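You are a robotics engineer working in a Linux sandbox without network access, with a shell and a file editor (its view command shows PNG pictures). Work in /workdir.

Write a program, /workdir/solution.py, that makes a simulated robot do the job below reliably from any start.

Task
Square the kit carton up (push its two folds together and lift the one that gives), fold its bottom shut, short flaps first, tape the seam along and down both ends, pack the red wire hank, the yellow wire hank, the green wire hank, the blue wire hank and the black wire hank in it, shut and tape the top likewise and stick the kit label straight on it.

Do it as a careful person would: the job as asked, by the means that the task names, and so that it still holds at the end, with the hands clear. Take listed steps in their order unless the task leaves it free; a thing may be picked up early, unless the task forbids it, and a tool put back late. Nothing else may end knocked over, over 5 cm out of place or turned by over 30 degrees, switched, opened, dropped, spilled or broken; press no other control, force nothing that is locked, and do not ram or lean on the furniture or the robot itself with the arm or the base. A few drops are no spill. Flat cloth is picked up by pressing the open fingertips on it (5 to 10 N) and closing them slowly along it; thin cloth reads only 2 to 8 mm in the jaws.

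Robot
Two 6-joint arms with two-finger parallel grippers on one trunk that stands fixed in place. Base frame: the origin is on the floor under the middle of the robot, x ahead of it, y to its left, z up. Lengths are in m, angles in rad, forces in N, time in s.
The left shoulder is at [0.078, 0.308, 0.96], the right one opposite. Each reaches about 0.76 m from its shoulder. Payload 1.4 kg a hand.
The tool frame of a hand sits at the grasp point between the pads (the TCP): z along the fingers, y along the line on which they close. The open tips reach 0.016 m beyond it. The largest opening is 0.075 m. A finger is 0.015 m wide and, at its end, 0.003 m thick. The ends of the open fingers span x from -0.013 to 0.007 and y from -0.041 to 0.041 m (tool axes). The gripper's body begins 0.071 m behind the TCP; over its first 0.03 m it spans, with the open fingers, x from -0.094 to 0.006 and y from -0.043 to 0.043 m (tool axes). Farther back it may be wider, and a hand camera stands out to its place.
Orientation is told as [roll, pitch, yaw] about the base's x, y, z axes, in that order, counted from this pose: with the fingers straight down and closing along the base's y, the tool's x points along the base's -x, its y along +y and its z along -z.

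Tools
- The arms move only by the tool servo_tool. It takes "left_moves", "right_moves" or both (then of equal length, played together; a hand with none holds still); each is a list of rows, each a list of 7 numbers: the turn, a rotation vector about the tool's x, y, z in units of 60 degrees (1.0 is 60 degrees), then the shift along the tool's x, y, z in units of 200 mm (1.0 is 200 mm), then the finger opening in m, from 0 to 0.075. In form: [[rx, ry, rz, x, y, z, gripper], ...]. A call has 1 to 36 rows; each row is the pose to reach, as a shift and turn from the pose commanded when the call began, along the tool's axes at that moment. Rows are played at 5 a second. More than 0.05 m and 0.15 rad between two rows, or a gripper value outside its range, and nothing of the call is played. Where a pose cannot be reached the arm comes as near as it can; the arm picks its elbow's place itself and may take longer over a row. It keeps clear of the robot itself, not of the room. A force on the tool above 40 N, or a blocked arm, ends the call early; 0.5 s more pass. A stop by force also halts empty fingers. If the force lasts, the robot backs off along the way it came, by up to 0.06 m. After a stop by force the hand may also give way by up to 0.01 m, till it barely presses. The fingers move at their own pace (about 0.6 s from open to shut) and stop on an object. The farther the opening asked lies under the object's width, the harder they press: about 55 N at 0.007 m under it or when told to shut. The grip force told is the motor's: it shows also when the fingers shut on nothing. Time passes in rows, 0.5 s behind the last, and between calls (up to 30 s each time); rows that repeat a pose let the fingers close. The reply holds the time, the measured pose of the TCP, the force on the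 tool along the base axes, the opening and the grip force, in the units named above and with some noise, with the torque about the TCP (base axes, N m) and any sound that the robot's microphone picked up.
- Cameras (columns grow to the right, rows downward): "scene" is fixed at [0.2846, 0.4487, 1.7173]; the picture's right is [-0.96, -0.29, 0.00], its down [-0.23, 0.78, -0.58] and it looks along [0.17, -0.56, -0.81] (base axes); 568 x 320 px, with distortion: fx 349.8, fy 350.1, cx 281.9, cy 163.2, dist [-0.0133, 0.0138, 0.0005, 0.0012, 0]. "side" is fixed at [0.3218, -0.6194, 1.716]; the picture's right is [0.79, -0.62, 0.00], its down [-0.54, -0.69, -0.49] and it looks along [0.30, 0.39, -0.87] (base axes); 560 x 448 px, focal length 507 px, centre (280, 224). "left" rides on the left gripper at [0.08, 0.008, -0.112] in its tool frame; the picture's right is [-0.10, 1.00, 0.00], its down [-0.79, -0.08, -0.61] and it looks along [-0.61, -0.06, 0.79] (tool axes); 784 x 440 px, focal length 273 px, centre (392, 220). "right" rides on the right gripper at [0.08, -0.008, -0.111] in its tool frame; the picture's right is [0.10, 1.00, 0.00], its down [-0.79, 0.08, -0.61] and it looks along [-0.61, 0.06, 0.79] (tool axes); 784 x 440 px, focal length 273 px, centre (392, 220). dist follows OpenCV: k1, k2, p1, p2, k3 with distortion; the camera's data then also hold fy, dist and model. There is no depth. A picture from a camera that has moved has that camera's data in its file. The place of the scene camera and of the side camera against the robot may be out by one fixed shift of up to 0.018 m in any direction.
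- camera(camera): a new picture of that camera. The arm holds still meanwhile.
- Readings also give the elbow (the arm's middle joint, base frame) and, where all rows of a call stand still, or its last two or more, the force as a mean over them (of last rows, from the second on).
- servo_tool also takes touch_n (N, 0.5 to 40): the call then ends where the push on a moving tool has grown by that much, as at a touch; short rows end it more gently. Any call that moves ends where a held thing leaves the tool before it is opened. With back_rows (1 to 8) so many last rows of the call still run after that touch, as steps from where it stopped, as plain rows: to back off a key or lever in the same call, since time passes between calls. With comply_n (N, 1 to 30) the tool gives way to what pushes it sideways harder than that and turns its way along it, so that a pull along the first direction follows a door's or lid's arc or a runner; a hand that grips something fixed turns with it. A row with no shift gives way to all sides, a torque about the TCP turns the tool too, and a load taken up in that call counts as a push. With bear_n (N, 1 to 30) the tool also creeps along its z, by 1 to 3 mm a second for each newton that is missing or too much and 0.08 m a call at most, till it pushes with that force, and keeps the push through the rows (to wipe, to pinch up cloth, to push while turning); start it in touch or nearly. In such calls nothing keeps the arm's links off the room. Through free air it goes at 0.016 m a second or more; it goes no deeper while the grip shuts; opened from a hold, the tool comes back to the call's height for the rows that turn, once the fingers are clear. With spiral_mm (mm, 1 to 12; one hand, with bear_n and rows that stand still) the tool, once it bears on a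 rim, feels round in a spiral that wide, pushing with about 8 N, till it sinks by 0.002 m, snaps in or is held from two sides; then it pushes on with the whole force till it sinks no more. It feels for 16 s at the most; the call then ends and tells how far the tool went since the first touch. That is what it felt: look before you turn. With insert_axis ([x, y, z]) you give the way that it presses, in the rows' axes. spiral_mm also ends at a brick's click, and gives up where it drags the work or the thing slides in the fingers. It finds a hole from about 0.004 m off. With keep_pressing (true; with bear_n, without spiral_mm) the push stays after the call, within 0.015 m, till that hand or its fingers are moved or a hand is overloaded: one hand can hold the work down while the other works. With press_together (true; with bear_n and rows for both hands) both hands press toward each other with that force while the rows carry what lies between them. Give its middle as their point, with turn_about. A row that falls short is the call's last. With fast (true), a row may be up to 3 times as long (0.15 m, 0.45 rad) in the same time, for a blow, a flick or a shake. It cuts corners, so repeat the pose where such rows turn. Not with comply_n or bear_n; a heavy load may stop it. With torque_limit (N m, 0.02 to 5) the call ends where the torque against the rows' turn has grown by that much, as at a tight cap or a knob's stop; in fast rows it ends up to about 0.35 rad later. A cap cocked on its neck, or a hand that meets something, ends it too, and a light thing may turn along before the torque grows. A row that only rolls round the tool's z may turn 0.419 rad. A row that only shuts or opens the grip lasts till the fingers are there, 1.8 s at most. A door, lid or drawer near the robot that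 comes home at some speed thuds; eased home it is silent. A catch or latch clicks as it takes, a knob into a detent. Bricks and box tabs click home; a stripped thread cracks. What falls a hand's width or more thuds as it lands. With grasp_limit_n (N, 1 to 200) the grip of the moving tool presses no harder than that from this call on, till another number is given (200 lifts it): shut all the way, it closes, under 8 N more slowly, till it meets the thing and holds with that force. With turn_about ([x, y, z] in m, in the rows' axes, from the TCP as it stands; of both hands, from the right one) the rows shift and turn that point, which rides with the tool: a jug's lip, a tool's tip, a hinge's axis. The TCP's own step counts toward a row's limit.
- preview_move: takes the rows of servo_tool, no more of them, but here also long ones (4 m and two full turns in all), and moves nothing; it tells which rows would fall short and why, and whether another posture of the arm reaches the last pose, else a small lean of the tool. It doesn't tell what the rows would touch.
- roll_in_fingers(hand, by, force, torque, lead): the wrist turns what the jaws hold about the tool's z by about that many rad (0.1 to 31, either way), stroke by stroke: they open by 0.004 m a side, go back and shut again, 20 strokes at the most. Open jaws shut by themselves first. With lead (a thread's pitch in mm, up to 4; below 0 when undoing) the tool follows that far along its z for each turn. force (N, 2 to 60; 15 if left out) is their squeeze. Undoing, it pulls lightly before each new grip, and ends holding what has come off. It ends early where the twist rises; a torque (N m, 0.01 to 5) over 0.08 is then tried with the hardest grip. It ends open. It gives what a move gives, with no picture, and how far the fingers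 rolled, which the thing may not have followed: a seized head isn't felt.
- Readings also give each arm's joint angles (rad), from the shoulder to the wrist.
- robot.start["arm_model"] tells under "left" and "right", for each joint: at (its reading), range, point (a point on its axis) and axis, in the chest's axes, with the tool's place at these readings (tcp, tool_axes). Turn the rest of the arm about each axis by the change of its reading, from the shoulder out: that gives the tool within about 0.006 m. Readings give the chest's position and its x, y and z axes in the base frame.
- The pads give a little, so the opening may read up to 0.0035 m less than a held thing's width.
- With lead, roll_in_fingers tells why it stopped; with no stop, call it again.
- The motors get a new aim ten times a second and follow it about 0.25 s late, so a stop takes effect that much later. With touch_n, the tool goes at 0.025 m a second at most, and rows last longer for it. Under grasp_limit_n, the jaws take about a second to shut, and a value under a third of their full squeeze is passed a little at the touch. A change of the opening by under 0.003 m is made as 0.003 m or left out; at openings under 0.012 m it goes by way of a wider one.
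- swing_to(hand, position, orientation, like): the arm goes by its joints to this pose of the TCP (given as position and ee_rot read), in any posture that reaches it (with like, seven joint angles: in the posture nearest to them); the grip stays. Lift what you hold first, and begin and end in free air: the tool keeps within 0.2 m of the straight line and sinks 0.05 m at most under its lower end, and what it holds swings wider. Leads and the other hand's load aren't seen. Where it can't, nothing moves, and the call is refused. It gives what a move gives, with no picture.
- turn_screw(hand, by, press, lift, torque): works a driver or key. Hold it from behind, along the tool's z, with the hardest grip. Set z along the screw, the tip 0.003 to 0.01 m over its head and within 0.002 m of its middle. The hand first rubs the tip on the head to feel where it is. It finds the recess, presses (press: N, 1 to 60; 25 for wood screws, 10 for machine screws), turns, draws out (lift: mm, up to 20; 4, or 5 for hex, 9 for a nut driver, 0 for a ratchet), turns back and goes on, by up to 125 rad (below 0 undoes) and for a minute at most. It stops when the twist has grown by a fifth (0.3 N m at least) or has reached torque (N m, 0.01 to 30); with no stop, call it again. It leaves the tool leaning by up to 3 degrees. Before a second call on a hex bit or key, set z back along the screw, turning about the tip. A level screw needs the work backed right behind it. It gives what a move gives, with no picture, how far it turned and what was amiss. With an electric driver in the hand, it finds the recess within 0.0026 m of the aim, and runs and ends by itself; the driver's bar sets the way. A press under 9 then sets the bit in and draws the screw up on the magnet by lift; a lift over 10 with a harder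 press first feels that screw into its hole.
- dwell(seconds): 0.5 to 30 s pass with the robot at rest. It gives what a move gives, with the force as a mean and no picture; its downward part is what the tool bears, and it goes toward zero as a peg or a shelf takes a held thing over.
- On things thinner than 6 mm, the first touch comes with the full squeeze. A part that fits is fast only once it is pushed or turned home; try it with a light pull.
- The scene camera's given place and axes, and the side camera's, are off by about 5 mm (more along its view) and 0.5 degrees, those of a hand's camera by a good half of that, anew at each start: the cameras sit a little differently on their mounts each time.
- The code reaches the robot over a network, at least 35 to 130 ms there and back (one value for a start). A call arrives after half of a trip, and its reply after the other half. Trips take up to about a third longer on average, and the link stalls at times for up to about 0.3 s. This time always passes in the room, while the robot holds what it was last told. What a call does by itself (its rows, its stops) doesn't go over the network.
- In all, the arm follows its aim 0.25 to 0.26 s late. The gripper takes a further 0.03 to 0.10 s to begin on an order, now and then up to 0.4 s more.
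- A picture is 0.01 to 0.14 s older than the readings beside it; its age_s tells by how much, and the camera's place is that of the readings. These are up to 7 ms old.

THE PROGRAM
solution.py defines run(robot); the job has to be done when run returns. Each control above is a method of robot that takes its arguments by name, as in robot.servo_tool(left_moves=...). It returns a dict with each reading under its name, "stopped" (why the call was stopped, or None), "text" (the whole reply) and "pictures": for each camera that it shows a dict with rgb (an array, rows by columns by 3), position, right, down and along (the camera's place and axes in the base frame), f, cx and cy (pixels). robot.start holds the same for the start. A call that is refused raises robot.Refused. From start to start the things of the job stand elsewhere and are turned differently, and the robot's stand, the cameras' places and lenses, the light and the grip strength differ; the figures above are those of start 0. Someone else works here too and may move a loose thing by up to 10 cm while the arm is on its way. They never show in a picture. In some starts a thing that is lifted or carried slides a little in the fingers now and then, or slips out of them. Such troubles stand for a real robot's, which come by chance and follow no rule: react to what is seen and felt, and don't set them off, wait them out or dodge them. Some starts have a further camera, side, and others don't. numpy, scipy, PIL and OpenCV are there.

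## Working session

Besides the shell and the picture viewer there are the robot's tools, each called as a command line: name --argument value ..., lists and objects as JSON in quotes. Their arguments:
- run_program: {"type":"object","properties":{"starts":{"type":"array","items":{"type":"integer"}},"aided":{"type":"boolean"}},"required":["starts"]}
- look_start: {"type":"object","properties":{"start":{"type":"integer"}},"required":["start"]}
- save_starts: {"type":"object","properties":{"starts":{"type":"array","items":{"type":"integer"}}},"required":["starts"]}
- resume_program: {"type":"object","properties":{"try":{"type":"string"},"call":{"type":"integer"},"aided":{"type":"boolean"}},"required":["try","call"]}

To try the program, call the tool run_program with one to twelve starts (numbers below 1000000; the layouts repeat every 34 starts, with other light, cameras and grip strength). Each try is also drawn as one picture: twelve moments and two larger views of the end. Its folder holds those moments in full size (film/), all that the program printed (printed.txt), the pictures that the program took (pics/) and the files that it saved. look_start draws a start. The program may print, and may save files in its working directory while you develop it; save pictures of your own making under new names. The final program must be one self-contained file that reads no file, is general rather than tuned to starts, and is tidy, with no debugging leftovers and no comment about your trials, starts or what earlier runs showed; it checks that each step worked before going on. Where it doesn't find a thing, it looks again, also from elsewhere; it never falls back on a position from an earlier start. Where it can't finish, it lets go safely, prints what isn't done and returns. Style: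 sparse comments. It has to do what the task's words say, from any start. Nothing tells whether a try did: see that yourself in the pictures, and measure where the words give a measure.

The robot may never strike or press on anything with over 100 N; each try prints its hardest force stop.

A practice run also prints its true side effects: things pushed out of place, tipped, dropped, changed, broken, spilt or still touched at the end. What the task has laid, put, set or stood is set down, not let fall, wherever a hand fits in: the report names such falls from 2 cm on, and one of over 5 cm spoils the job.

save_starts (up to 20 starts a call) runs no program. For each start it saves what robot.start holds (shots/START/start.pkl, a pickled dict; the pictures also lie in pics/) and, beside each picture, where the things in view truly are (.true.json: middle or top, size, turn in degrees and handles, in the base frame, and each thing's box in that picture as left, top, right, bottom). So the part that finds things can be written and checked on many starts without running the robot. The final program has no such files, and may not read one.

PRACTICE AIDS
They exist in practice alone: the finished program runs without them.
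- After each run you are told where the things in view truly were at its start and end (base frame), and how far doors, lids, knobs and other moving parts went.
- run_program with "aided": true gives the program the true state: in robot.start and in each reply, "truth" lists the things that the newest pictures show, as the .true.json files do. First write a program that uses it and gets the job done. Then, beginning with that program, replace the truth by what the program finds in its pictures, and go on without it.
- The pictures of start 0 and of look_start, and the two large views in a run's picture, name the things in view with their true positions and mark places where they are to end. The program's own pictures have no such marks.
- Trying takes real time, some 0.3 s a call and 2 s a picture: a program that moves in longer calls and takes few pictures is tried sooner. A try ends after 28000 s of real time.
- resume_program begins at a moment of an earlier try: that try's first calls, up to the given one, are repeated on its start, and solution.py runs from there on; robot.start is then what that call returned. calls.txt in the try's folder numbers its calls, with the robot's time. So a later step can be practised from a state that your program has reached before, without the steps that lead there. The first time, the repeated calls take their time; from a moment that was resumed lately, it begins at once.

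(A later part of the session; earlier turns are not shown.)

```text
truly, at the start (base frame, m): kit carton middle [0.528, -0.192, 0.742], turned -78.0 degrees; wire hank middle [0.373, -0.063, 0.753], turned 153.0 degrees; kit carton inside top [0.49, -0.2, 0.813], turned -78.0 degrees; wire hank middle [0.681, 0.159, 0.753], turned 41.0 degrees; wire hank middle [0.527, 0.024, 0.753], turned -29.0 degrees; wire hank middle [0.376, 0.074, 0.753], turned -107.0 degrees; wire hank middle [0.489, 0.147, 0.753], turned -59.0 degrees; kit label middle [0.629, 0.005, 0.815], turned -84.0 degrees; kit carton left bottom flap middle [0.446, -0.179, 0.748], turned to 0.0 degrees (shut 90.0, open 0.0); kit carton front bottom flap middle [0.449, -0.209, 0.742], turned to 0.0 degrees (shut 90.0, open 0.0); tote middle [0.518, 0.697, 0.782], turned -90.0 degrees; kit carton left wall middle [0.522, -0.162, 0.748], turned to 2.0 degrees (shut 90.0, open 0.0); kit carton back bottom flap middle [0.479, -0.346, 0.751], turned to 0.0 degrees (shut 90.0, open 0.0); kit carton left top flap middle [0.597, -0.146, 0.748], turned to 0.0 degrees (shut 90.0, open 0.0); kit carton back wall middle [0.558, -0.328, 0.751], turned to 178.0 degrees (shut 90.0, open 0.0); kit carton front top flap middle [0.608, -0.174, 0.742], turned to 0.0 degrees (shut 90.0, open 0.0)
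truly, at the end (base frame, m): kit carton middle [0.439, -0.077, 0.787], turned 7.0 degrees; kit label middle [0.447, -0.184, 0.835], turned -82.0 degrees; kit carton left top flap middle [0.379, -0.158, 0.829], turned to 89.9 degrees (shut 90.0, open 0.0); kit carton back top flap middle [0.446, -0.185, 0.833], turned to 90.3 degrees (shut 90.0, open 0.0); kit carton left wall middle [0.344, -0.161, 0.787], turned to 92.5 degrees (shut 90.0, open 0.0); kit carton back wall middle [0.45, -0.22, 0.787], turned to 87.5 degrees (shut 90.0, open 0.0); kit carton front top flap middle [0.444, -0.112, 0.833], turned to 90.2 degrees (shut 90.0, open 0.0); kit carton right top flap middle [0.51, -0.139, 0.827], turned to 93.4 degrees (shut 90.0, open 0.0); kit carton right wall middle [0.546, -0.137, 0.787], turned to 92.5 degrees (shut 90.0, open 0.0); red tape gun middle [0.534, -0.542, 0.769], turned 10.0 degrees
truly, parts that move: kit carton left bottom flap turns from 90 (shut) to 0 (open) degrees: 0 at the start, 0 to 153.6 on the way, 89.7 at the end; kit carton front bottom flap turns from 90 (shut) to 0 (open) degrees: 0 at the start, -0.4 to 90.4 on the way, 90 at the end; kit carton left wall turns from 90 (shut) to 0 (open) degrees: 2 at the start, 2 to 98.6 on the way, 92.5 at the end; kit carton back bottom flap turns from 90 (shut) to 0 (open) degrees: 0 at the start, -22.1 to 90.5 on the way, 90 at the end; kit carton left top flap turns from 90 (shut) to 0 (open) degrees: 0 at the start, 0 to 151 on the way, 89.9 at the end; kit carton back wall turns from 90 (shut) to 0 (open) degrees: 178 at the start, 45 to 178 on the way, 87.5 at the end; kit carton front top flap turns from 90 (shut) to 0 (open) degrees: 0 at the start, -0.9 to 90.4 on the way, 90.2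 at the end; kit carton back top flap turns from 90 (shut) to 0 (open) degrees: 0 at the start, -1.7 to 90.4 on the way, 90.3 at the end
Done: find the things
Done: square the carton up
Done: fold its bottom shut
Done: tape its bottom
Done: pack the hanks
Done: fold its top shut
Done: tape its top
Done: stick the label on
Done: leave the tape gun in its place

start 127: the program ran to its end; ended at 767 s after 499 calls; force stops 0; side effects: none; picture: runs/110_start127/film.png
truly, at the start (base frame, m): kit carton middle [0.438, -0.191, 0.742], turned -7.0 degrees; wire hank middle [0.418, 0.115, 0.753], turned 180.0 degrees; kit carton inside top [0.433, -0.23, 0.813], turned -7.0 degrees; wire hank middle [0.366, 0.201, 0.753], turned -122.0 degrees; wire hank middle [0.463, 0.35, 0.753], turned -90.0 degrees; wire hank middle [0.526, 0.114, 0.753], turned 62.0 degrees; wire hank middle [0.504, 0.256, 0.753], turned 106.0 degrees; kit label middle [0.601, 0.268, 0.815], turned -115.0 degrees; kit carton left top flap middle [0.418, -0.11, 0.748], turned to 0.0 degrees (shut 90.0, open 0.0); kit carton left wall middle [0.408, -0.187, 0.748], turned to 2.0 degrees (shut 90.0, open 0.0); kit carton front top flap middle [0.449, -0.11, 0.742], turned to 0.0 degrees (shut 90.0, open 0.0); kit carton left bottom flap middle [0.398, -0.264, 0.748], turned to 0.0 degrees (shut 90.0, open 0.0); kit carton front bottom flap middle [0.427, -0.272, 0.742], turned to 0.0 degrees (shut 90.0, open 0.0); kit carton back top flap middle [0.587, -0.129, 0.751], turned to 0.0 degrees (shut 90.0, open 0.0); kit carton back wall middle [0.577, -0.209, 0.751], turned to 178.0 degrees (shut 90.0, open 0.0); kit carton right top flap middle [0.617, -0.136, 0.744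], turned to -0.0 degrees (shut 90.0, open 0.0)
truly, at the end (base frame, m): kit carton middle [0.429, -0.059, 0.787], turned 19.0 degrees; kit label middle [0.444, -0.1, 0.835], turned -74.0 degrees; kit carton left top flap middle [0.387, -0.151, 0.829], turned to 89.9 degrees (shut 90.0, open 0.0); kit carton left wall middle [0.353, -0.161, 0.787], turned to 92.6 degrees (shut 90.0, open 0.0); kit carton back top flap middle [0.458, -0.163, 0.833], turned to 90.2 degrees (shut 90.0, open 0.0); kit carton back wall middle [0.47, -0.197, 0.787], turned to 87.4 degrees (shut 90.0, open 0.0); kit carton front top flap middle [0.441, -0.093, 0.833], turned to 90.2 degrees (shut 90.0, open 0.0); kit carton right top flap middle [0.512, -0.105, 0.827], turned to 93.3 degrees (shut 90.0, open 0.0); red tape gun middle [0.512, -0.451, 0.769], turned -10.0 degrees; kit carton right wall middle [0.546, -0.095, 0.787], turned to 92.6 degrees (shut 90.0, open 0.0); label feeder middle [0.635, 0.252, 0.777], turned -115.0 degrees
truly, parts that move: kit carton left top flap turns from 90 (shut) to 0 (open) degrees: 0 at the start, 0 to 150.9 on the way, 89.9 at the end; kit carton left wall turns from 90 (shut) to 0 (open) degrees: 2 at the start, 2 to 100.6 on the way, 92.6 at the end; kit carton front top flap turns from 90 (shut) to 0 (open) degrees: 0 at the start, -1.5 to 90.4 on the way, 90.2 at the end; kit carton left bottom flap turns from 90 (shut) to 0 (open) degrees: 0 at the start, 0 to 155.9 on the way, 89.7 at the end; kit carton front bottom flap turns from 90 (shut) to 0 (open) degrees: 0 at the start, -3.9 to 90.4 on the way, 90.2 at the end; kit carton back top flap turns from 90 (shut) to 0 (open) degrees: 0 at the start, -2.3 to 90.4 on the way, 90.2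 at the end; kit carton back wall turns from 90 (shut) to 0 (open) degrees: 178 at the start, 45 to 178 on the way, 87.4 at the end; kit carton right top flap turns from 90 (shut) to 0 (open) degrees: -0 at the start, -15.3 to 157.5 on the way, 93.3 at the end
Done: find the things
Done: square the carton up
Done: fold its bottom shut
Done: tape its bottom
Done: pack the hanks
Done: fold its top shut
Done: tape its top
Done: stick the label on
Done: leave the tape gun in its place

start 128: the program ran to its end; ended at 834 s after 529 calls; force stops 0; side effects: none; picture: runs/110_start128/film.png
truly, at the start (base frame, m): wire hank middle [0.322, -0.048, 0.753], turned 76.0 degrees; kit carton inside top [0.395, -0.24, 0.813], turned -80.0 degrees; wire hank middle [0.399, 0.068, 0.753], turned 16.0 degrees; wire hank middle [0.277, 0.229, 0.753], turned 109.0 degrees; wire hank middle [0.429, -0.043, 0.753], turned 3.0 degrees; wire hank middle [0.287, 0.115, 0.753], turned 66.0 degrees; kit label middle [0.518, 0.059, 0.815], turned -100.0 degrees; tote middle [0.418, 0.597, 0.782], turned -90.0 degrees; kit carton left bottom flap middle [0.352, -0.217, 0.748], turned to 0.0 degrees (shut 90.0, open 0.0); kit carton front bottom flap middle [0.354, -0.247, 0.742], turned to 0.0 degrees (shut 90.0, open 0.0); kit carton left wall middle [0.428, -0.203, 0.748], turned to 2.0 degrees (shut 90.0, open 0.0); kit carton left top flap middle [0.504, -0.189, 0.748], turned to 0.0 degrees (shut 90.0, open 0.0); kit carton front top flap middle [0.513, -0.218, 0.742], turned to 0.0 degrees (shut 90.0, open 0.0); kit carton back bottom flap middle [0.379, -0.385, 0.751], turned to 0.0 degrees (shut 90.0, open 0.0); kit carton back wall middle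 [0.459, -0.37, 0.751], turned to 178.0 degrees (shut 90.0, open 0.0); kit carton right bottom flap middle [0.388, -0.414, 0.744], turned to -0.0 degrees (shut 90.0, open 0.0)
truly, at the end (base frame, m): kit carton middle [0.399, -0.055, 0.787], turned 11.0 degrees; kit label middle [0.412, -0.162, 0.835], turned -81.0 degrees; kit carton left top flap middle [0.344, -0.14, 0.829], turned to 90.4 degrees (shut 90.0, open 0.0); kit carton back top flap middle [0.413, -0.162, 0.833], turned to 90.2 degrees (shut 90.0, open 0.0); kit carton left wall middle [0.309, -0.145, 0.787], turned to 92.5 degrees (shut 90.0, open 0.0); kit carton back wall middle [0.419, -0.197, 0.787], turned to 87.5 degrees (shut 90.0, open 0.0); kit carton front top flap middle [0.406, -0.09, 0.833], turned to 90.4 degrees (shut 90.0, open 0.0); kit carton right top flap middle [0.474, -0.112, 0.827], turned to 92.9 degrees (shut 90.0, open 0.0); kit carton right wall middle [0.509, -0.108, 0.787], turned to 92.5 degrees (shut 90.0, open 0.0); tote middle [0.418, 0.597, 0.782], turned -90.0 degrees; label feeder middle [0.556, 0.052, 0.777], turned -100.0 degrees; carton leaflet middle [0.702, -0.277, 0.873], turned -82.0 degrees
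truly, parts that move: kit carton left bottom flap turns from 90 (shut) to 0 (open) degrees: 0 at the start, 0 to 157.8 on the way, 89.7 at the end; kit carton front bottom flap turns from 90 (shut) to 0 (open) degrees: 0 at the start, 0 to 90.5 on the way, 90 at the end; kit carton left wall turns from 90 (shut) to 0 (open) degrees: 2 at the start, 2 to 99.7 on the way, 92.5 at the end; kit carton left top flap turns from 90 (shut) to 0 (open) degrees: 0 at the start, 0 to 152.7 on the way, 90.4 at the end; kit carton front top flap turns from 90 (shut) to 0 (open) degrees: 0 at the start, -1.4 to 90.4 on the way, 90.4 at the end; kit carton back bottom flap turns from 90 (shut) to 0 (open) degrees: 0 at the start, -23.9 to 90.7 on the way, 90 at the end; kit carton back wall turns from 90 (shut) to 0 (open) degrees: 178 at the start, 45 to 178 on the way, 87.5 at the end; kit carton right bottom flap turns from 90 (shut) to 0 (open) degrees: -0 at the start, -0 to 158.3 on the way, 89.9 at the end
Done: find the things
Done: square the carton up
Done: fold its bottom shut
Done: tape its bottom
Done: pack the hanks
Done: fold its top shut
Done: tape its top
Done: stick the label on
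Done: leave the tape gun in its place

start 129: the program ran to its end; ended at 761 s after 501 calls; force stops 0; side effects: none; picture: runs/110_start129/film.png
truly, at the start (base frame, m): kit carton middle [0.427, -0.151, 0.742], turned -98.0 degrees; wire hank middle [0.283, 0.162, 0.753], turned -6.0 degrees; kit carton inside top [0.388, -0.146, 0.813], turned -98.0 degrees; wire hank middle [0.281, 0.082, 0.753], turned 90.0 degrees; wire hank middle [0.328, 0.267, 0.753], turned -38.0 degrees; wire hank middle [0.409, 0.054, 0.753], turned 150.0 degrees; wire hank middle [0.296, 0.005, 0.753], turned 37.0 degrees; kit label middle [0.544, 0.09, 0.815], turned -86.0 degrees; kit carton left bottom flap middle [0.354, -0.111, 0.748], turned to 0.0 degrees (shut 90.0, open 0.0); kit carton front bottom flap middle [0.346, -0.14, 0.742], turned to 0.0 degrees (shut 90.0, open 0.0); kit carton left wall middle [0.431, -0.121, 0.748], turned to 2.0 degrees (shut 90.0, open 0.0); kit carton back bottom flap middle [0.328, -0.279, 0.751], turned to 0.0 degrees (shut 90.0, open 0.0); kit carton back wall middle [0.408, -0.289, 0.751], turned to 178.0 degrees (shut 90.0, open 0.0); kit carton left top flap middle [0.508, -0.131, 0.748], turned to 0.0 degrees (shut 90.0, open 0.0); kit carton front top flap middle [0.507, -0.162, 0.742], turned to 0.0 degrees (shut 90.0, open 0.0); kit carton back top flap middle [0.489, -0.3, 0.751], turned to 0.0 degrees (shut 90.0, open 0.0)
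truly, at the end (base frame, m): kit carton middle [0.418, -0.032, 0.787], turned 13.0 degrees; kit label middle [0.436, -0.138, 0.835], turned -76.0 degrees; kit carton left top flap middle [0.368, -0.119, 0.829], turned to 89.8 degrees (shut 90.0, open 0.0); kit carton back top flap middle [0.437, -0.139, 0.833], turned to 90.1 degrees (shut 90.0, open 0.0); kit carton left wall middle [0.332, -0.126, 0.787], turned to 92.2 degrees (shut 90.0, open 0.0); kit carton back wall middle [0.445, -0.174, 0.787], turned to 87.8 degrees (shut 90.0, open 0.0); kit carton front top flap middle [0.426, -0.067, 0.834], turned to 88.7 degrees (shut 90.0, open 0.0); kit carton right top flap middle [0.496, -0.087, 0.827], turned to 93.0 degrees (shut 90.0, open 0.0); kit carton right wall middle [0.531, -0.08, 0.787], turned to 92.2 degrees (shut 90.0, open 0.0); label feeder middle [0.582, 0.093, 0.777], turned -86.0 degrees; red tape gun middle [0.505, -0.584, 0.769], turned -2.0 degrees; tote middle [0.418, 0.647, 0.782], turned -90.0 degrees
truly, parts that move: kit carton left bottom flap turns from 90 (shut) to 0 (open) degrees: 0 at the start, 0 to 158.1 on the way, 89.8 at the end; kit carton front bottom flap turns from 90 (shut) to 0 (open) degrees: 0 at the start, -0.3 to 90.4 on the way, 90 at the end; kit carton left wall turns from 90 (shut) to 0 (open) degrees: 2 at the start, 2 to 100 on the way, 92.2 at the end; kit carton back bottom flap turns from 90 (shut) to 0 (open) degrees: 0 at the start, -20 to 90.5 on the way, 90 at the end; kit carton back wall turns from 90 (shut) to 0 (open) degrees: 178 at the start, 45 to 178 on the way, 87.8 at the end; kit carton left top flap turns from 90 (shut) to 0 (open) degrees: 0 at the start, 0 to 149.9 on the way, 89.8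 at the end; kit carton front top flap turns from 90 (shut) to 0 (open) degrees: 0 at the start, -0.5 to 90.4 on the way, 88.7 at the end; kit carton back top flap turns from 90 (shut) to 0 (open) degrees: 0 at the start, -2.4 to 90.4 on the way, 90.1 at the end
Done: find the things
Done: square the carton up
Done: fold its bottom shut
Done: tape its bottom
Done: pack the hanks
Done: fold its top shut
Done: tape its top
Done: stick the label on
Done: leave the tape gun in its place

start 130: the program ran to its end; ended at 781 s after 523 calls; force stops 0; side effects: none; picture: runs/110_start130/film.png
truly, at the start (base frame, m): kit carton middle [0.452, -0.165, 0.742], turned -100.0 degrees; wire hank middle [0.396, 0.034, 0.753], turned -73.0 degrees; kit carton inside top [0.413, -0.158, 0.813], turned -100.0 degrees; wire hank middle [0.308, 0.103, 0.753], turned 168.0 degrees; wire hank middle [0.415, 0.281, 0.753], turned 32.0 degrees; wire hank middle [0.479, -0.003, 0.753], turned -167.0 degrees; wire hank middle [0.496, 0.16, 0.753], turned 167.0 degrees; kit label middle [0.585, 0.103, 0.815], turned -98.0 degrees; kit carton front bottom flap middle [0.371, -0.151, 0.742], turned to 0.0 degrees (shut 90.0, open 0.0); kit carton left bottom flap middle [0.381, -0.122, 0.748], turned to 0.0 degrees (shut 90.0, open 0.0); kit carton back bottom flap middle [0.347, -0.289, 0.751], turned to 0.0 degrees (shut 90.0, open 0.0); kit carton left wall middle [0.457, -0.136, 0.748], turned to 2.0 degrees (shut 90.0, open 0.0); kit carton back wall middle [0.427, -0.303, 0.751], turned to 178.0 degrees (shut 90.0, open 0.0); kit carton left top flap middle [0.533, -0.149, 0.748], turned to 0.0 degrees (shut 90.0, open 0.0); kit carton front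 top flap middle [0.532, -0.179, 0.742], turned to 0.0 degrees (shut 90.0, open 0.0); kit carton back top flap middle [0.507, -0.317, 0.751], turned to 0.0 degrees (shut 90.0, open 0.0)
truly, at the end (base frame, m): kit carton middle [0.44, -0.077, 0.787], turned 10.0 degrees; kit label middle [0.454, -0.183, 0.835], turned -80.0 degrees; kit carton left top flap middle [0.385, -0.16, 0.829], turned to 90.0 degrees (shut 90.0, open 0.0); kit carton back top flap middle [0.453, -0.184, 0.833], turned to 90.2 degrees (shut 90.0, open 0.0); kit carton left wall middle [0.349, -0.165, 0.787], turned to 92.3 degrees (shut 90.0, open 0.0); kit carton back wall middle [0.459, -0.219, 0.787], turned to 87.7 degrees (shut 90.0, open 0.0); kit carton front top flap middle [0.446, -0.112, 0.833], turned to 90.3 degrees (shut 90.0, open 0.0); kit carton right top flap middle [0.515, -0.135, 0.827], turned to 92.8 degrees (shut 90.0, open 0.0); red tape gun middle [0.533, -0.546, 0.769], turned 15.0 degrees; label feeder middle [0.622, 0.098, 0.777], turned -98.0 degrees; tote middle [0.468, 0.647, 0.782], turned -90.0 degrees
truly, parts that move: kit carton front bottom flap turns from 90 (shut) to 0 (open) degrees: 0 at the start, -0.1 to 90.4 on the way, 90 at the end; kit carton left bottom flap turns from 90 (shut) to 0 (open) degrees: 0 at the start, 0 to 156.1 on the way, 89.7 at the end; kit carton back bottom flap turns from 90 (shut) to 0 (open) degrees: 0 at the start, -19.7 to 90.5 on the way, 90 at the end; kit carton left wall turns from 90 (shut) to 0 (open) degrees: 2 at the start, 2 to 98.9 on the way, 92.3 at the end; kit carton back wall turns from 90 (shut) to 0 (open) degrees: 178 at the start, 45 to 178 on the way, 87.7 at the end; kit carton left top flap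 turns from 90 (shut) to 0 (open) degrees: 0 at the start, 0 to 151 on the way, 90 at the end; kit carton front top flap turns from 90 (shut) to 0 (open) degrees: 0 at the start, -1.3 to 90.4 on the way, 90.3 at the end; kit carton back top flap turns from 90 (shut) to 0 (open) degrees: 0 at the start, -1.8 to 90.4 on the way, 90.2 at the end
Done: find the things
Done: square the carton up
Done: fold its bottom shut
Done: tape its bottom
Done: pack the hanks
Done: fold its top shut
Done: tape its top
Done: stick the label on
Done: leave the tape gun in its place

start 131: the program ran to its end; ended at 816 s after 533 calls; force stops 0; side effects: none; picture: runs/110_start131/film.png
truly, at the start (base frame, m): kit carton middle [0.504, -0.184, 0.742], turned -101.0 degrees; wire hank middle [0.388, -0.008, 0.753], turned 84.0 degrees; kit carton inside top [0.466, -0.177, 0.813], turned -101.0 degrees; wire hank middle [0.462, 0.191, 0.753], turned 87.0 degrees; wire hank middle [0.381, 0.11, 0.753], turned -95.0 degrees; wire hank middle [0.511, -0.003, 0.753], turned -176.0 degrees; wire hank middle [0.647, -0.008, 0.753], turned 158.0 degrees; kit label middle [0.598, 0.154, 0.815], turned -77.0 degrees; kit carton left bottom flap middle [0.434, -0.14, 0.748], turned to 0.0 degrees (shut 90.0, open 0.0); kit carton front bottom flap middle [0.425, -0.169, 0.742], turned to 0.0 degrees (shut 90.0, open 0.0); kit carton back bottom flap middle [0.398, -0.306, 0.751], turned to 0.0 degrees (shut 90.0, open 0.0); kit carton left wall middle [0.51, -0.154, 0.748], turned to 2.0 degrees (shut 90.0, open 0.0); kit carton right bottom flap middle [0.397, -0.337, 0.744], turned to -0.0 degrees (shut 90.0, open 0.0); kit carton back wall middle [0.478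, -0.321, 0.751], turned to 178.0 degrees (shut 90.0, open 0.0); kit carton right wall middle [0.473, -0.351, 0.744], turned to 2.0 degrees (shut 90.0, open 0.0); kit carton left top flap middle [0.586, -0.169, 0.748], turned to 0.0 degrees (shut 90.0, open 0.0)
truly, at the end (base frame, m): kit carton middle [0.443, -0.077, 0.787], turned 7.0 degrees; kit label middle [0.45, -0.186, 0.835], turned -83.0 degrees; kit carton left top flap middle [0.384, -0.158, 0.828], turned to 92.4 degrees (shut 90.0, open 0.0); kit carton back top flap middle [0.452, -0.184, 0.833], turned to 90.3 degrees (shut 90.0, open 0.0); kit carton left wall middle [0.349, -0.161, 0.787], turned to 91.5 degrees (shut 90.0, open 0.0); kit carton back wall middle [0.457, -0.22, 0.787], turned to 88.5 degrees (shut 90.0, open 0.0); kit carton front top flap middle [0.447, -0.112, 0.833], turned to 90.4 degrees (shut 90.0, open 0.0); kit carton right top flap middle [0.515, -0.139, 0.827], turned to 93.6 degrees (shut 90.0, open 0.0); kit carton right wall middle [0.551, -0.136, 0.787], turned to 91.5 degrees (shut 90.0, open 0.0); red tape gun middle [0.484, -0.531, 0.769], turned 9.0 degrees; label feeder middle [0.635, 0.163, 0.777], turned -77.0 degrees
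truly, parts that move: kit carton left bottom flap turns from 90 (shut) to 0 (open) degrees: 0 at the start, 0 to 156.6 on the way, 90 at the end; kit carton front bottom flap turns from 90 (shut) to 0 (open) degrees: 0 at the start, -0.2 to 90.5 on the way, 90 at the end; kit carton back bottom flap turns from 90 (shut) to 0 (open) degrees: 0 at the start, -23.2 to 90.5 on the way, 90 at the end; kit carton left wall turns from 90 (shut) to 0 (open) degrees: 2 at the start, 2 to 98.9 on the way, 91.5 at the end; kit carton right bottom flap turns from 90 (shut) to 0 (open) degrees: -0 at the start, -0 to 156.2 on the way, 89.9 at the end; kit carton back wall turns from 90 (shut) to 0 (open) degrees: 178 at the start, 45 to 178 on the way, 88.5 at the end; kit carton right wall turns from 90 (shut) to 0 (open) degrees: 2 at the start, 2 to 135 on the way, 91.5 at the end; kit carton left top flap turns from 90 (shut) to 0 (open) degrees: 0 at the start, 0 to 156.1 on the way, 92.4 at the end
Done: find the things
Done: square the carton up
Done: fold its bottom shut
Done: tape its bottom
Done: pack the hanks
Done: fold its top shut
Done: tape its top
Done: stick the label on
Done: leave the tape gun in its place
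```

```bash
cd /workdir; ls runs/110_start123 | head; cat runs/110_start123/printed.txt; wc -l solution.py; wc -l runs/110_start123/calls.txt; ls runs/110_start123/film; ls runs/110_start123/pics | wc -l
```

```text
calls.txt
film
film.png
pics
printed.txt
solution.py
Done: find the things
Done: square the carton up
Done: fold its bottom shut
Done: tape its bottom
Done: pack the hanks
Done: fold its top shut
Done: tape its top
Done: stick the label on
Done: leave the tape gun in its place
2116 solution.py
482 runs/110_start123/calls.txt
00_0s.png
01_65s.png
02_116s.png
03_194s.png
04_289s.png
05_403s.png
06_463s.png
07_554s.png
08_598s.png
09_705s.png
10_736s.png
11_761s.png
384
```

View /workdir/runs/110_start123/film.png

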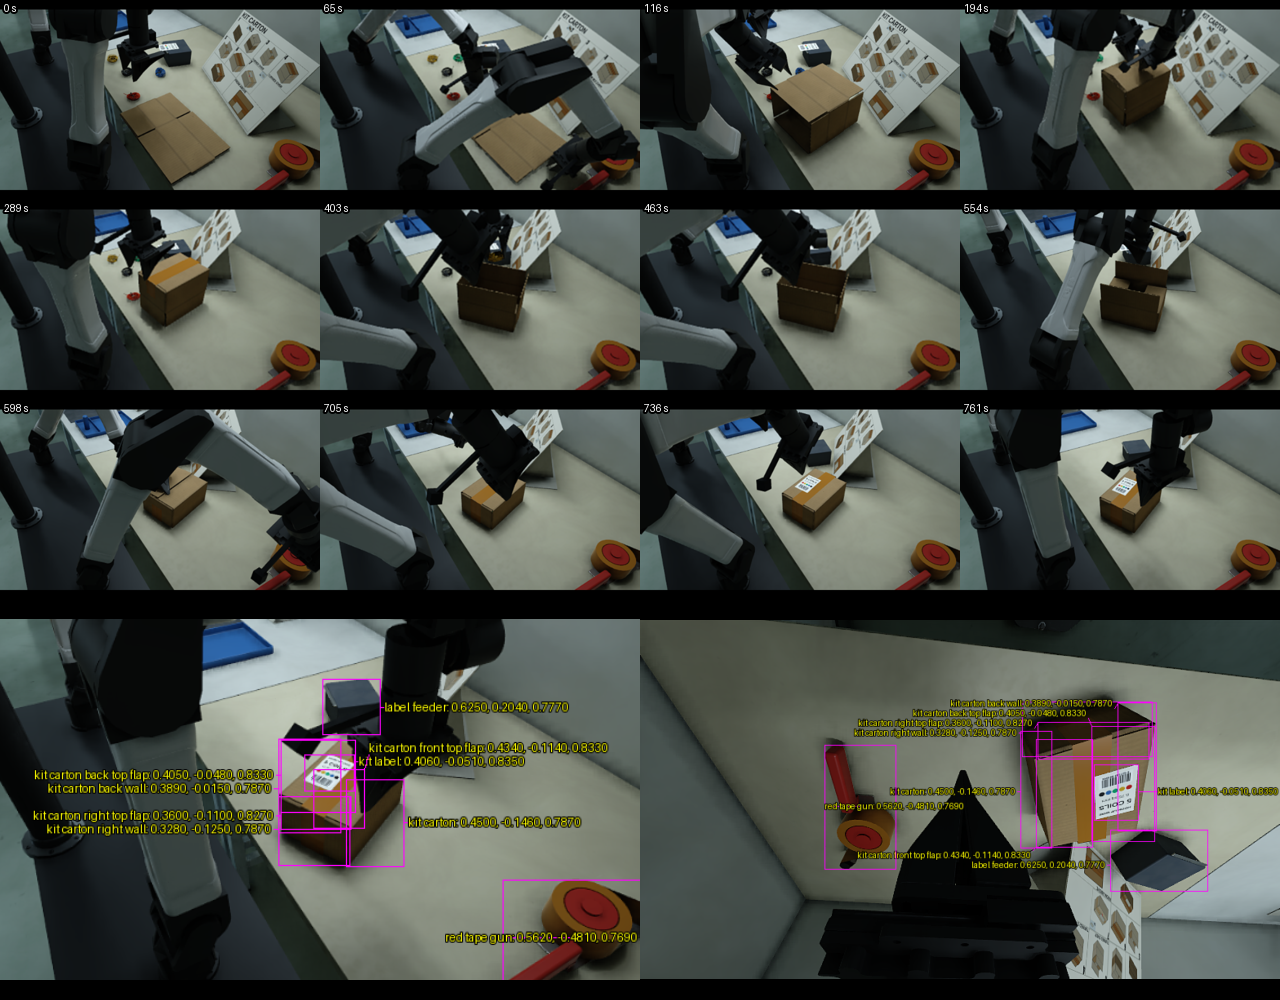

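```bash
cd /workdir; sed -n 225,320p runs/110_start123/calls.txt | cut -c1-220; grep -n "def put_in" -A75 solution.py
```

```text
225 353.3 s servo_tool
226 353.4 s camera
227 354.9 s servo_tool
228 355.9 s servo_tool
229 357.5 s servo_tool
230 361.4 s servo_tool
231 362.6 s servo_tool
232 367.8 s servo_tool
233 368.0 s camera
234 368.1 s camera
235 368.3 s camera
236 368.4 s camera
237 371.3 s servo_tool
238 375.3 s servo_tool
239 376.7 s servo_tool
240 379.6 s servo_tool
241 381.0 s servo_tool
242 381.1 s camera
243 381.2 s camera
244 381.4 s camera
245 381.6 s camera
246 381.7 s camera
247 387.7 s servo_tool
248 388.6 s swing_to
249 390.5 s servo_tool
250 390.6 s camera
251 392.1 s servo_tool
252 393.6 s servo_tool
253 397.4 s servo_tool
254 398.6 s servo_tool
255 403.4 s servo_tool
256 403.6 s camera
257 403.7 s camera
258 403.9 s camera
259 404.0 s camera
260 405.8 s servo_tool
261 409.8 s servo_tool
262 411.2 s servo_tool
263 414.1 s servo_tool
264 415.5 s servo_tool
265 415.6 s camera
266 419.2 s servo_tool
267 421.3 s servo_tool
268 422.4 s servo_tool
269 422.5 s camera
270 423.9 s servo_tool
271 425.4 s servo_tool
272 428.8 s servo_tool
273 430.2 s servo_tool
274 437.7 s servo_tool
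275 437.8 s camera
276 438.0 s camera
277 438.1 s camera
278 438.3 s camera
279 440.2 s servo_tool
280 444.3 s servo_tool
281 445.7 s servo_tool
282 448.7 s servo_tool
283 450.1 s servo_tool
284 450.3 s camera
285 453.2 s servo_tool
286 455.1 s servo_tool
287 456.1 s servo_tool
288 456.2 s camera
289 457.7 s servo_tool
290 459.1 s servo_tool
291 463.1 s servo_tool
292 464.6 s servo_tool
293 471.0 s servo_tool
294 471.1 s camera
295 471.3 s camera
296 471.4 s camera
297 471.6 s camera
298 473.4 s servo_tool
299 477.4 s servo_tool
300 478.9 s servo_tool
301 481.9 s servo_tool
302 483.4 s servo_tool
303 483.5 s camera
304 486.7 s servo_tool
305 488.7 s servo_tool
306 489.8 s servo_tool
307 489.9 s camera
308 491.4 s servo_tool
309 492.8 s servo_tool
310 496.4 s servo_tool
311 497.7 s servo_tool
312 503.7 s servo_tool
313 503.9 s camera
314 504.0 s camera
315 504.1 s camera
316 504.3 s camera
317 506.1 s servo_tool
318 509.9 s servo_tool
319 511.3 s servo_tool
320 514.2 s servo_tool
1905:    def put_in(self, along, across, height):
1906-        """Lower the held hank into the box, the hand's camera astride a long flap. False if it was lost on the way."""
1907-        rig, L, box = self.rig, self.left, self.eyes.carton
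1908-        side = np.sign(across) * cross(Z, box.along(box.origin - L.arm.base))
1909-        self.over(L, box.origin, tool_axes(leaning(box.along(box.origin - L.arm.base), 20), x=side), None, 1.0)
1910-        self.eyes.see_carton(box)
1911-        box = self.eyes.carton
1912-        if L.opening < THINNEST:
1913-            rig.go(L, g=OPEN, grasp_limit_n=FULL)
1914-            return False
1915-        out = box.along(box.origin - L.arm.base)
1916-        side = np.sign(across) * cross(Z, out)
1917-        slot = at_height(box.origin, TABLE + height) + along * out + abs(across) * side
1918-        for lean in range(12 * (along > 0), 36, 2):
1919-            R = tool_axes(leaning(out, lean) + (0.03 if abs(across) > 0.03 else -0.18) * side, x=side)
1920-            if L.arm.ik(*tip(slot, R)[:2])[1] > 0.05:
1921-                break
1922-        entry = np.clip(0.09 * np.tan(rad(lean)) - along, -0.01, 0.025) * out
1923-        way = [tip(at_height(slot, TABLE + z) + k * entry - back * side, R)
1924-               for z, k, back in ((0.19, 1, 0.025), (0.14, 1, 0.022), (0.095, 1, 0.003), (0.06, 1, 0), (height, 0, 0))]
1925-        rig.move({L: way[:1]}, step=0.015)
1926-        rig.move({L: way[1:]}, step=0.012)
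1927-        held = L.opening > THINNEST
1928-        rig.go(L, g=min(L.opening + 0.012, OPEN), hold=2)
1929-        rig.move({L: way[3::-1]}, step=0.02, grasp_limit_n=FULL)
1930-        return held
1931-
1932-    def shows_in_box(self, colour):
1933-        L, box = self.left, self.eyes.carton
1934-        self.rig.move({L: [(at_height(L.p, max(L.p[2], SAFE)), None, OPEN), (at_height(box.origin - 0.025 * L.R[:, 0], SAFE), None, None)]})
1935-        floor = box.origin + sheet((0.085, 0.055), box.state[2], 41) + 0.025 * Z
1936-        view = self.eyes.look('left')[0]
1937-        return view.shows(colour, floor).mean() > 0.02
1938-
1939-    def pack(self):
1940-        eyes, L, R = self.eyes, self.left, self.right
1941-        for colour, slot in zip(COLOURS, SLOTS):
1942-            for _ in range(5):
1943-                self.carry_box(self.berth, -L.arm.outward(self.berth))
1944-                watch = self.gaze(R, eyes.carton.origin - 0.14 * Y + 0.08 * Z, 0.3)
1945-                if norm(R.p - watch[0]) > 0.03:
1946-                    self.fly({R: watch})
1947-                if self.take_hank(colour, SAFE) is R:
1948-                    self.park(R, colour, [block(p, SAFE, radius=0.125) for p in (eyes.carton.origin, self.spot)], SAFE)
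1949-                    continue
1950-                held = self.put_in(*slot)
1951-                if self.shows_in_box(colour) and (held or not eyes.see_hank(colour, eyes.fix)):
1952-                    break
1953-                self.find_hank(colour, L)
1954-            else:
1955-                raise Failed(f'the {colour} hank cannot be put in')
1956-            del eyes.hanks[colour]
1957-
1958-    def label_pose(self, hold, up, slope, g=0.0):
1959-        """Waypoint of the hand that lays the label on the flap at its side, the label's far end first."""
1960-        hand, roll, skew = hold
1961-        c, s, w = self.lid()
1962-        toward, hanging = turn(Z, rad(skew)) @ s, 0.08 * turn(w, rad(slope + 2)) @ s
1963-        ahead = min(-up / hanging[2], 1) ** 2 * (0.08 * s - hanging * LEVEL) - 0.035 * s
1964-        return tip(c + 0.032 * hand.sign * w + ahead + up * Z, turn(w, rad(slope)) @ tool_axes(toward, x=roll * cross(Z, toward)), g, None, -roll)
1965-
1966-    def label_grip(self):
1967-        """The least awkward pinch at the label's end: how awkward, the hand with its roll and skew, and its pose."""
1968-        label, lid = self.eyes.label, self.lid()[0][2]
1969-        end = at_height(label.origin, LABEL_Z) - 0.034 * label.axes[:, 0]
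1970-        blocks, points, options = self.eyes.carton.blocks() + label.blocks()[:1], hand_points(0.026), []
1971-        points = points[(points[:, 2] < -0.02) & (points[:, 2] > -0.15)]
1972-        for hand, roll, pitch, skew in product(self.hands, (1, -1), (15, 25, 35, 45, 55), (-45, -30, -15, 0, 15, 30)):
1973-            toward = turn(Z, rad(skew)) @ label.axes[:, 0]
1974-            p, R = tip(end, tool_axes(leaning(toward, 90 - pitch), x=roll * cross(Z, toward)))[:2]
1975-            laying = [self.label_pose((hand, roll, skew), *how)[:2] for how in ((0.017, 44), (0.1, 40), (0.012, 80))]
1976-            margin = min(hand.arm.ik(*pose)[1] for pose in [(p, R), (p - 0.03 * R[:, 2], R), (p + 0.06 * Z, R), *laying])
1977-            free = min(clearance(p + points @ R.T, blocks).min(), (laying[0][0] + points @ laying[0][1].T)[:, 2].min() - lid + 0.01)
1978-            options.append((pitch + 0.8 * abs(skew) + 300 * short_of(margin, 0.15) + 3000 * short_of(free, 0.016), (hand, roll, skew), end, R))
1979-        return min(options, key=lambda o: o[0])
1980-
```

```bash
cd /workdir; ls runs/110_start123/pics | sed -n 1,400p | grep png | awk -F_ '$1>=215 && $1<=266' | tr '\n' ' '; ls runs/110_start123/pics | grep png | tr '\n' ' ' | head -c 3000; cat dev/t85.py
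```

```text
216_right.png 220_left.png 221_right.png 222_scene.png 223_side.png 230_left.png 231_right.png 232_scene.png 233_side.png 235_left.png 236_right.png 237_scene.png 238_side.png 246_left.png 247_right.png 248_scene.png 249_side.png 253_left.png 261_left.png 262_right.png 263_scene.png 264_side.png 000_left.png 000_right.png 000_scene.png 000_side.png 002_left.png 003_right.png 006_left.png 007_right.png 010_left.png 011_right.png 014_left.png 015_right.png 018_left.png 019_right.png 022_scene.png 023_side.png 026_left.png 027_right.png 028_scene.png 029_side.png 036_left.png 037_right.png 038_scene.png 039_side.png 041_left.png 042_right.png 043_scene.png 044_side.png 077_left.png 078_right.png 079_scene.png 080_side.png 082_left.png 083_right.png 084_scene.png 085_side.png 095_left.png 096_right.png 097_scene.png 098_side.png 101_left.png 102_right.png 103_scene.png 104_side.png 117_left.png 118_right.png 119_scene.png 120_side.png 122_left.png 123_right.png 124_scene.png 125_side.png 134_left.png 135_right.png 136_scene.png 137_side.png 139_left.png 140_right.png 141_scene.png 142_side.png 155_left.png 156_right.png 157_scene.png 158_side.png 162_left.png 163_right.png 164_scene.png 165_side.png 170_right.png 174_right.png 211_left.png 212_right.png 213_scene.png 214_side.png 216_right.png 220_left.png 221_right.png 222_scene.png 223_side.png 230_left.png 231_right.png 232_scene.png 233_side.png 235_left.png 236_right.png 237_scene.png 238_side.png 246_left.png 247_right.png 248_scene.png 249_side.png 253_left.png 261_left.png 262_right.png 263_scene.png 264_side.png 270_left.png 271_left.png 272_right.png 273_scene.png 274_side.png 278_left.png 285_left.png 286_right.png 287_scene.png 288_side.png 294_left.png 298_left.png 305_left.png 306_right.png 307_scene.png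 308_side.png 314_left.png 318_left.png 325_left.png 326_right.png 327_scene.png 328_side.png 334_left.png 338_left.png 345_left.png 346_right.png 347_scene.png 348_side.png 354_left.png 357_left.png 358_right.png 359_scene.png 360_side.png 371_left.png 372_right.png 373_scene.png 374_side.png 376_left.png 377_right.png 378_scene.png 379_side.png 388_left.png 389_right.png 390_scene.png 391_side.png 393_left.png 394_right.png 395_scene.png 396_side.png 408_left.png 409_right.png 410_scene.png 411_side.png 414_left.png 415_right.png 416_scene.png 417_side.png 422_right.png 425_right.png 458_left.png 459_right.png 460_scene.png 461_side.png 463_right.png 466_left.png 467_right.png 468_scene.png 469_side.png 470_left.png 471_right.png 472_scene.png 473_side.png 477_left.png 478_right.png 479_scene.png 480_side.png 487_left.png 488_right.png 489_scene.png 490_side.png 496_left.png 497_right.png 498_scene.png 499_side.png 500_left.png 501_right.png 502_scene.png 503_side.png 508_left.png 509_right.png 510_scene.png 511_side.png 512_left.png 513_right.png 514_scene.png 515_side.png from vis import *
import sys
ims=[]
for a in sys.argv[1:]:
    run,n=a.split(':'); n=int(n)
    f=glob.glob(f'/workdir/runs/{run}/c{n:03d}_*.jpg')[0]
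    im=cv2.imread(f); im=cv2.resize(im,(588,330)) ; cv2.putText(im,a,(3,14),0,.5,(0,255,255),1); ims.append(im)
grid(ims,3)
```

```bash
cd /workdir; cat > dev/p1.py <<'E'
import sys,cv2,numpy as np
run=sys.argv[1]; ims=[]
for a in sys.argv[2:]:
    r=run
    if ':' in a: r,a=a.split(':')
    im=cv2.imread(f'/workdir/runs/{r}/pics/{a}.png'); im=cv2.resize(im,(600,338)); cv2.putText(im,a,(3,14),0,.5,(0,255,255),1); ims.append(im)
while len(ims)%3: ims.append(np.zeros_like(ims[0]))
cv2.imwrite('/workdir/out/a.png',np.vstack([np.hstack(ims[i:i+3]) for i in range(0,len(ims),3)]))
E
python dev/p1.py 110_start123 246_left 253_left 261_left 263_scene 270_left 271_left 273_scene 274_side 278_left 285_left 294_left 314_left
```

```text
(no output)
```

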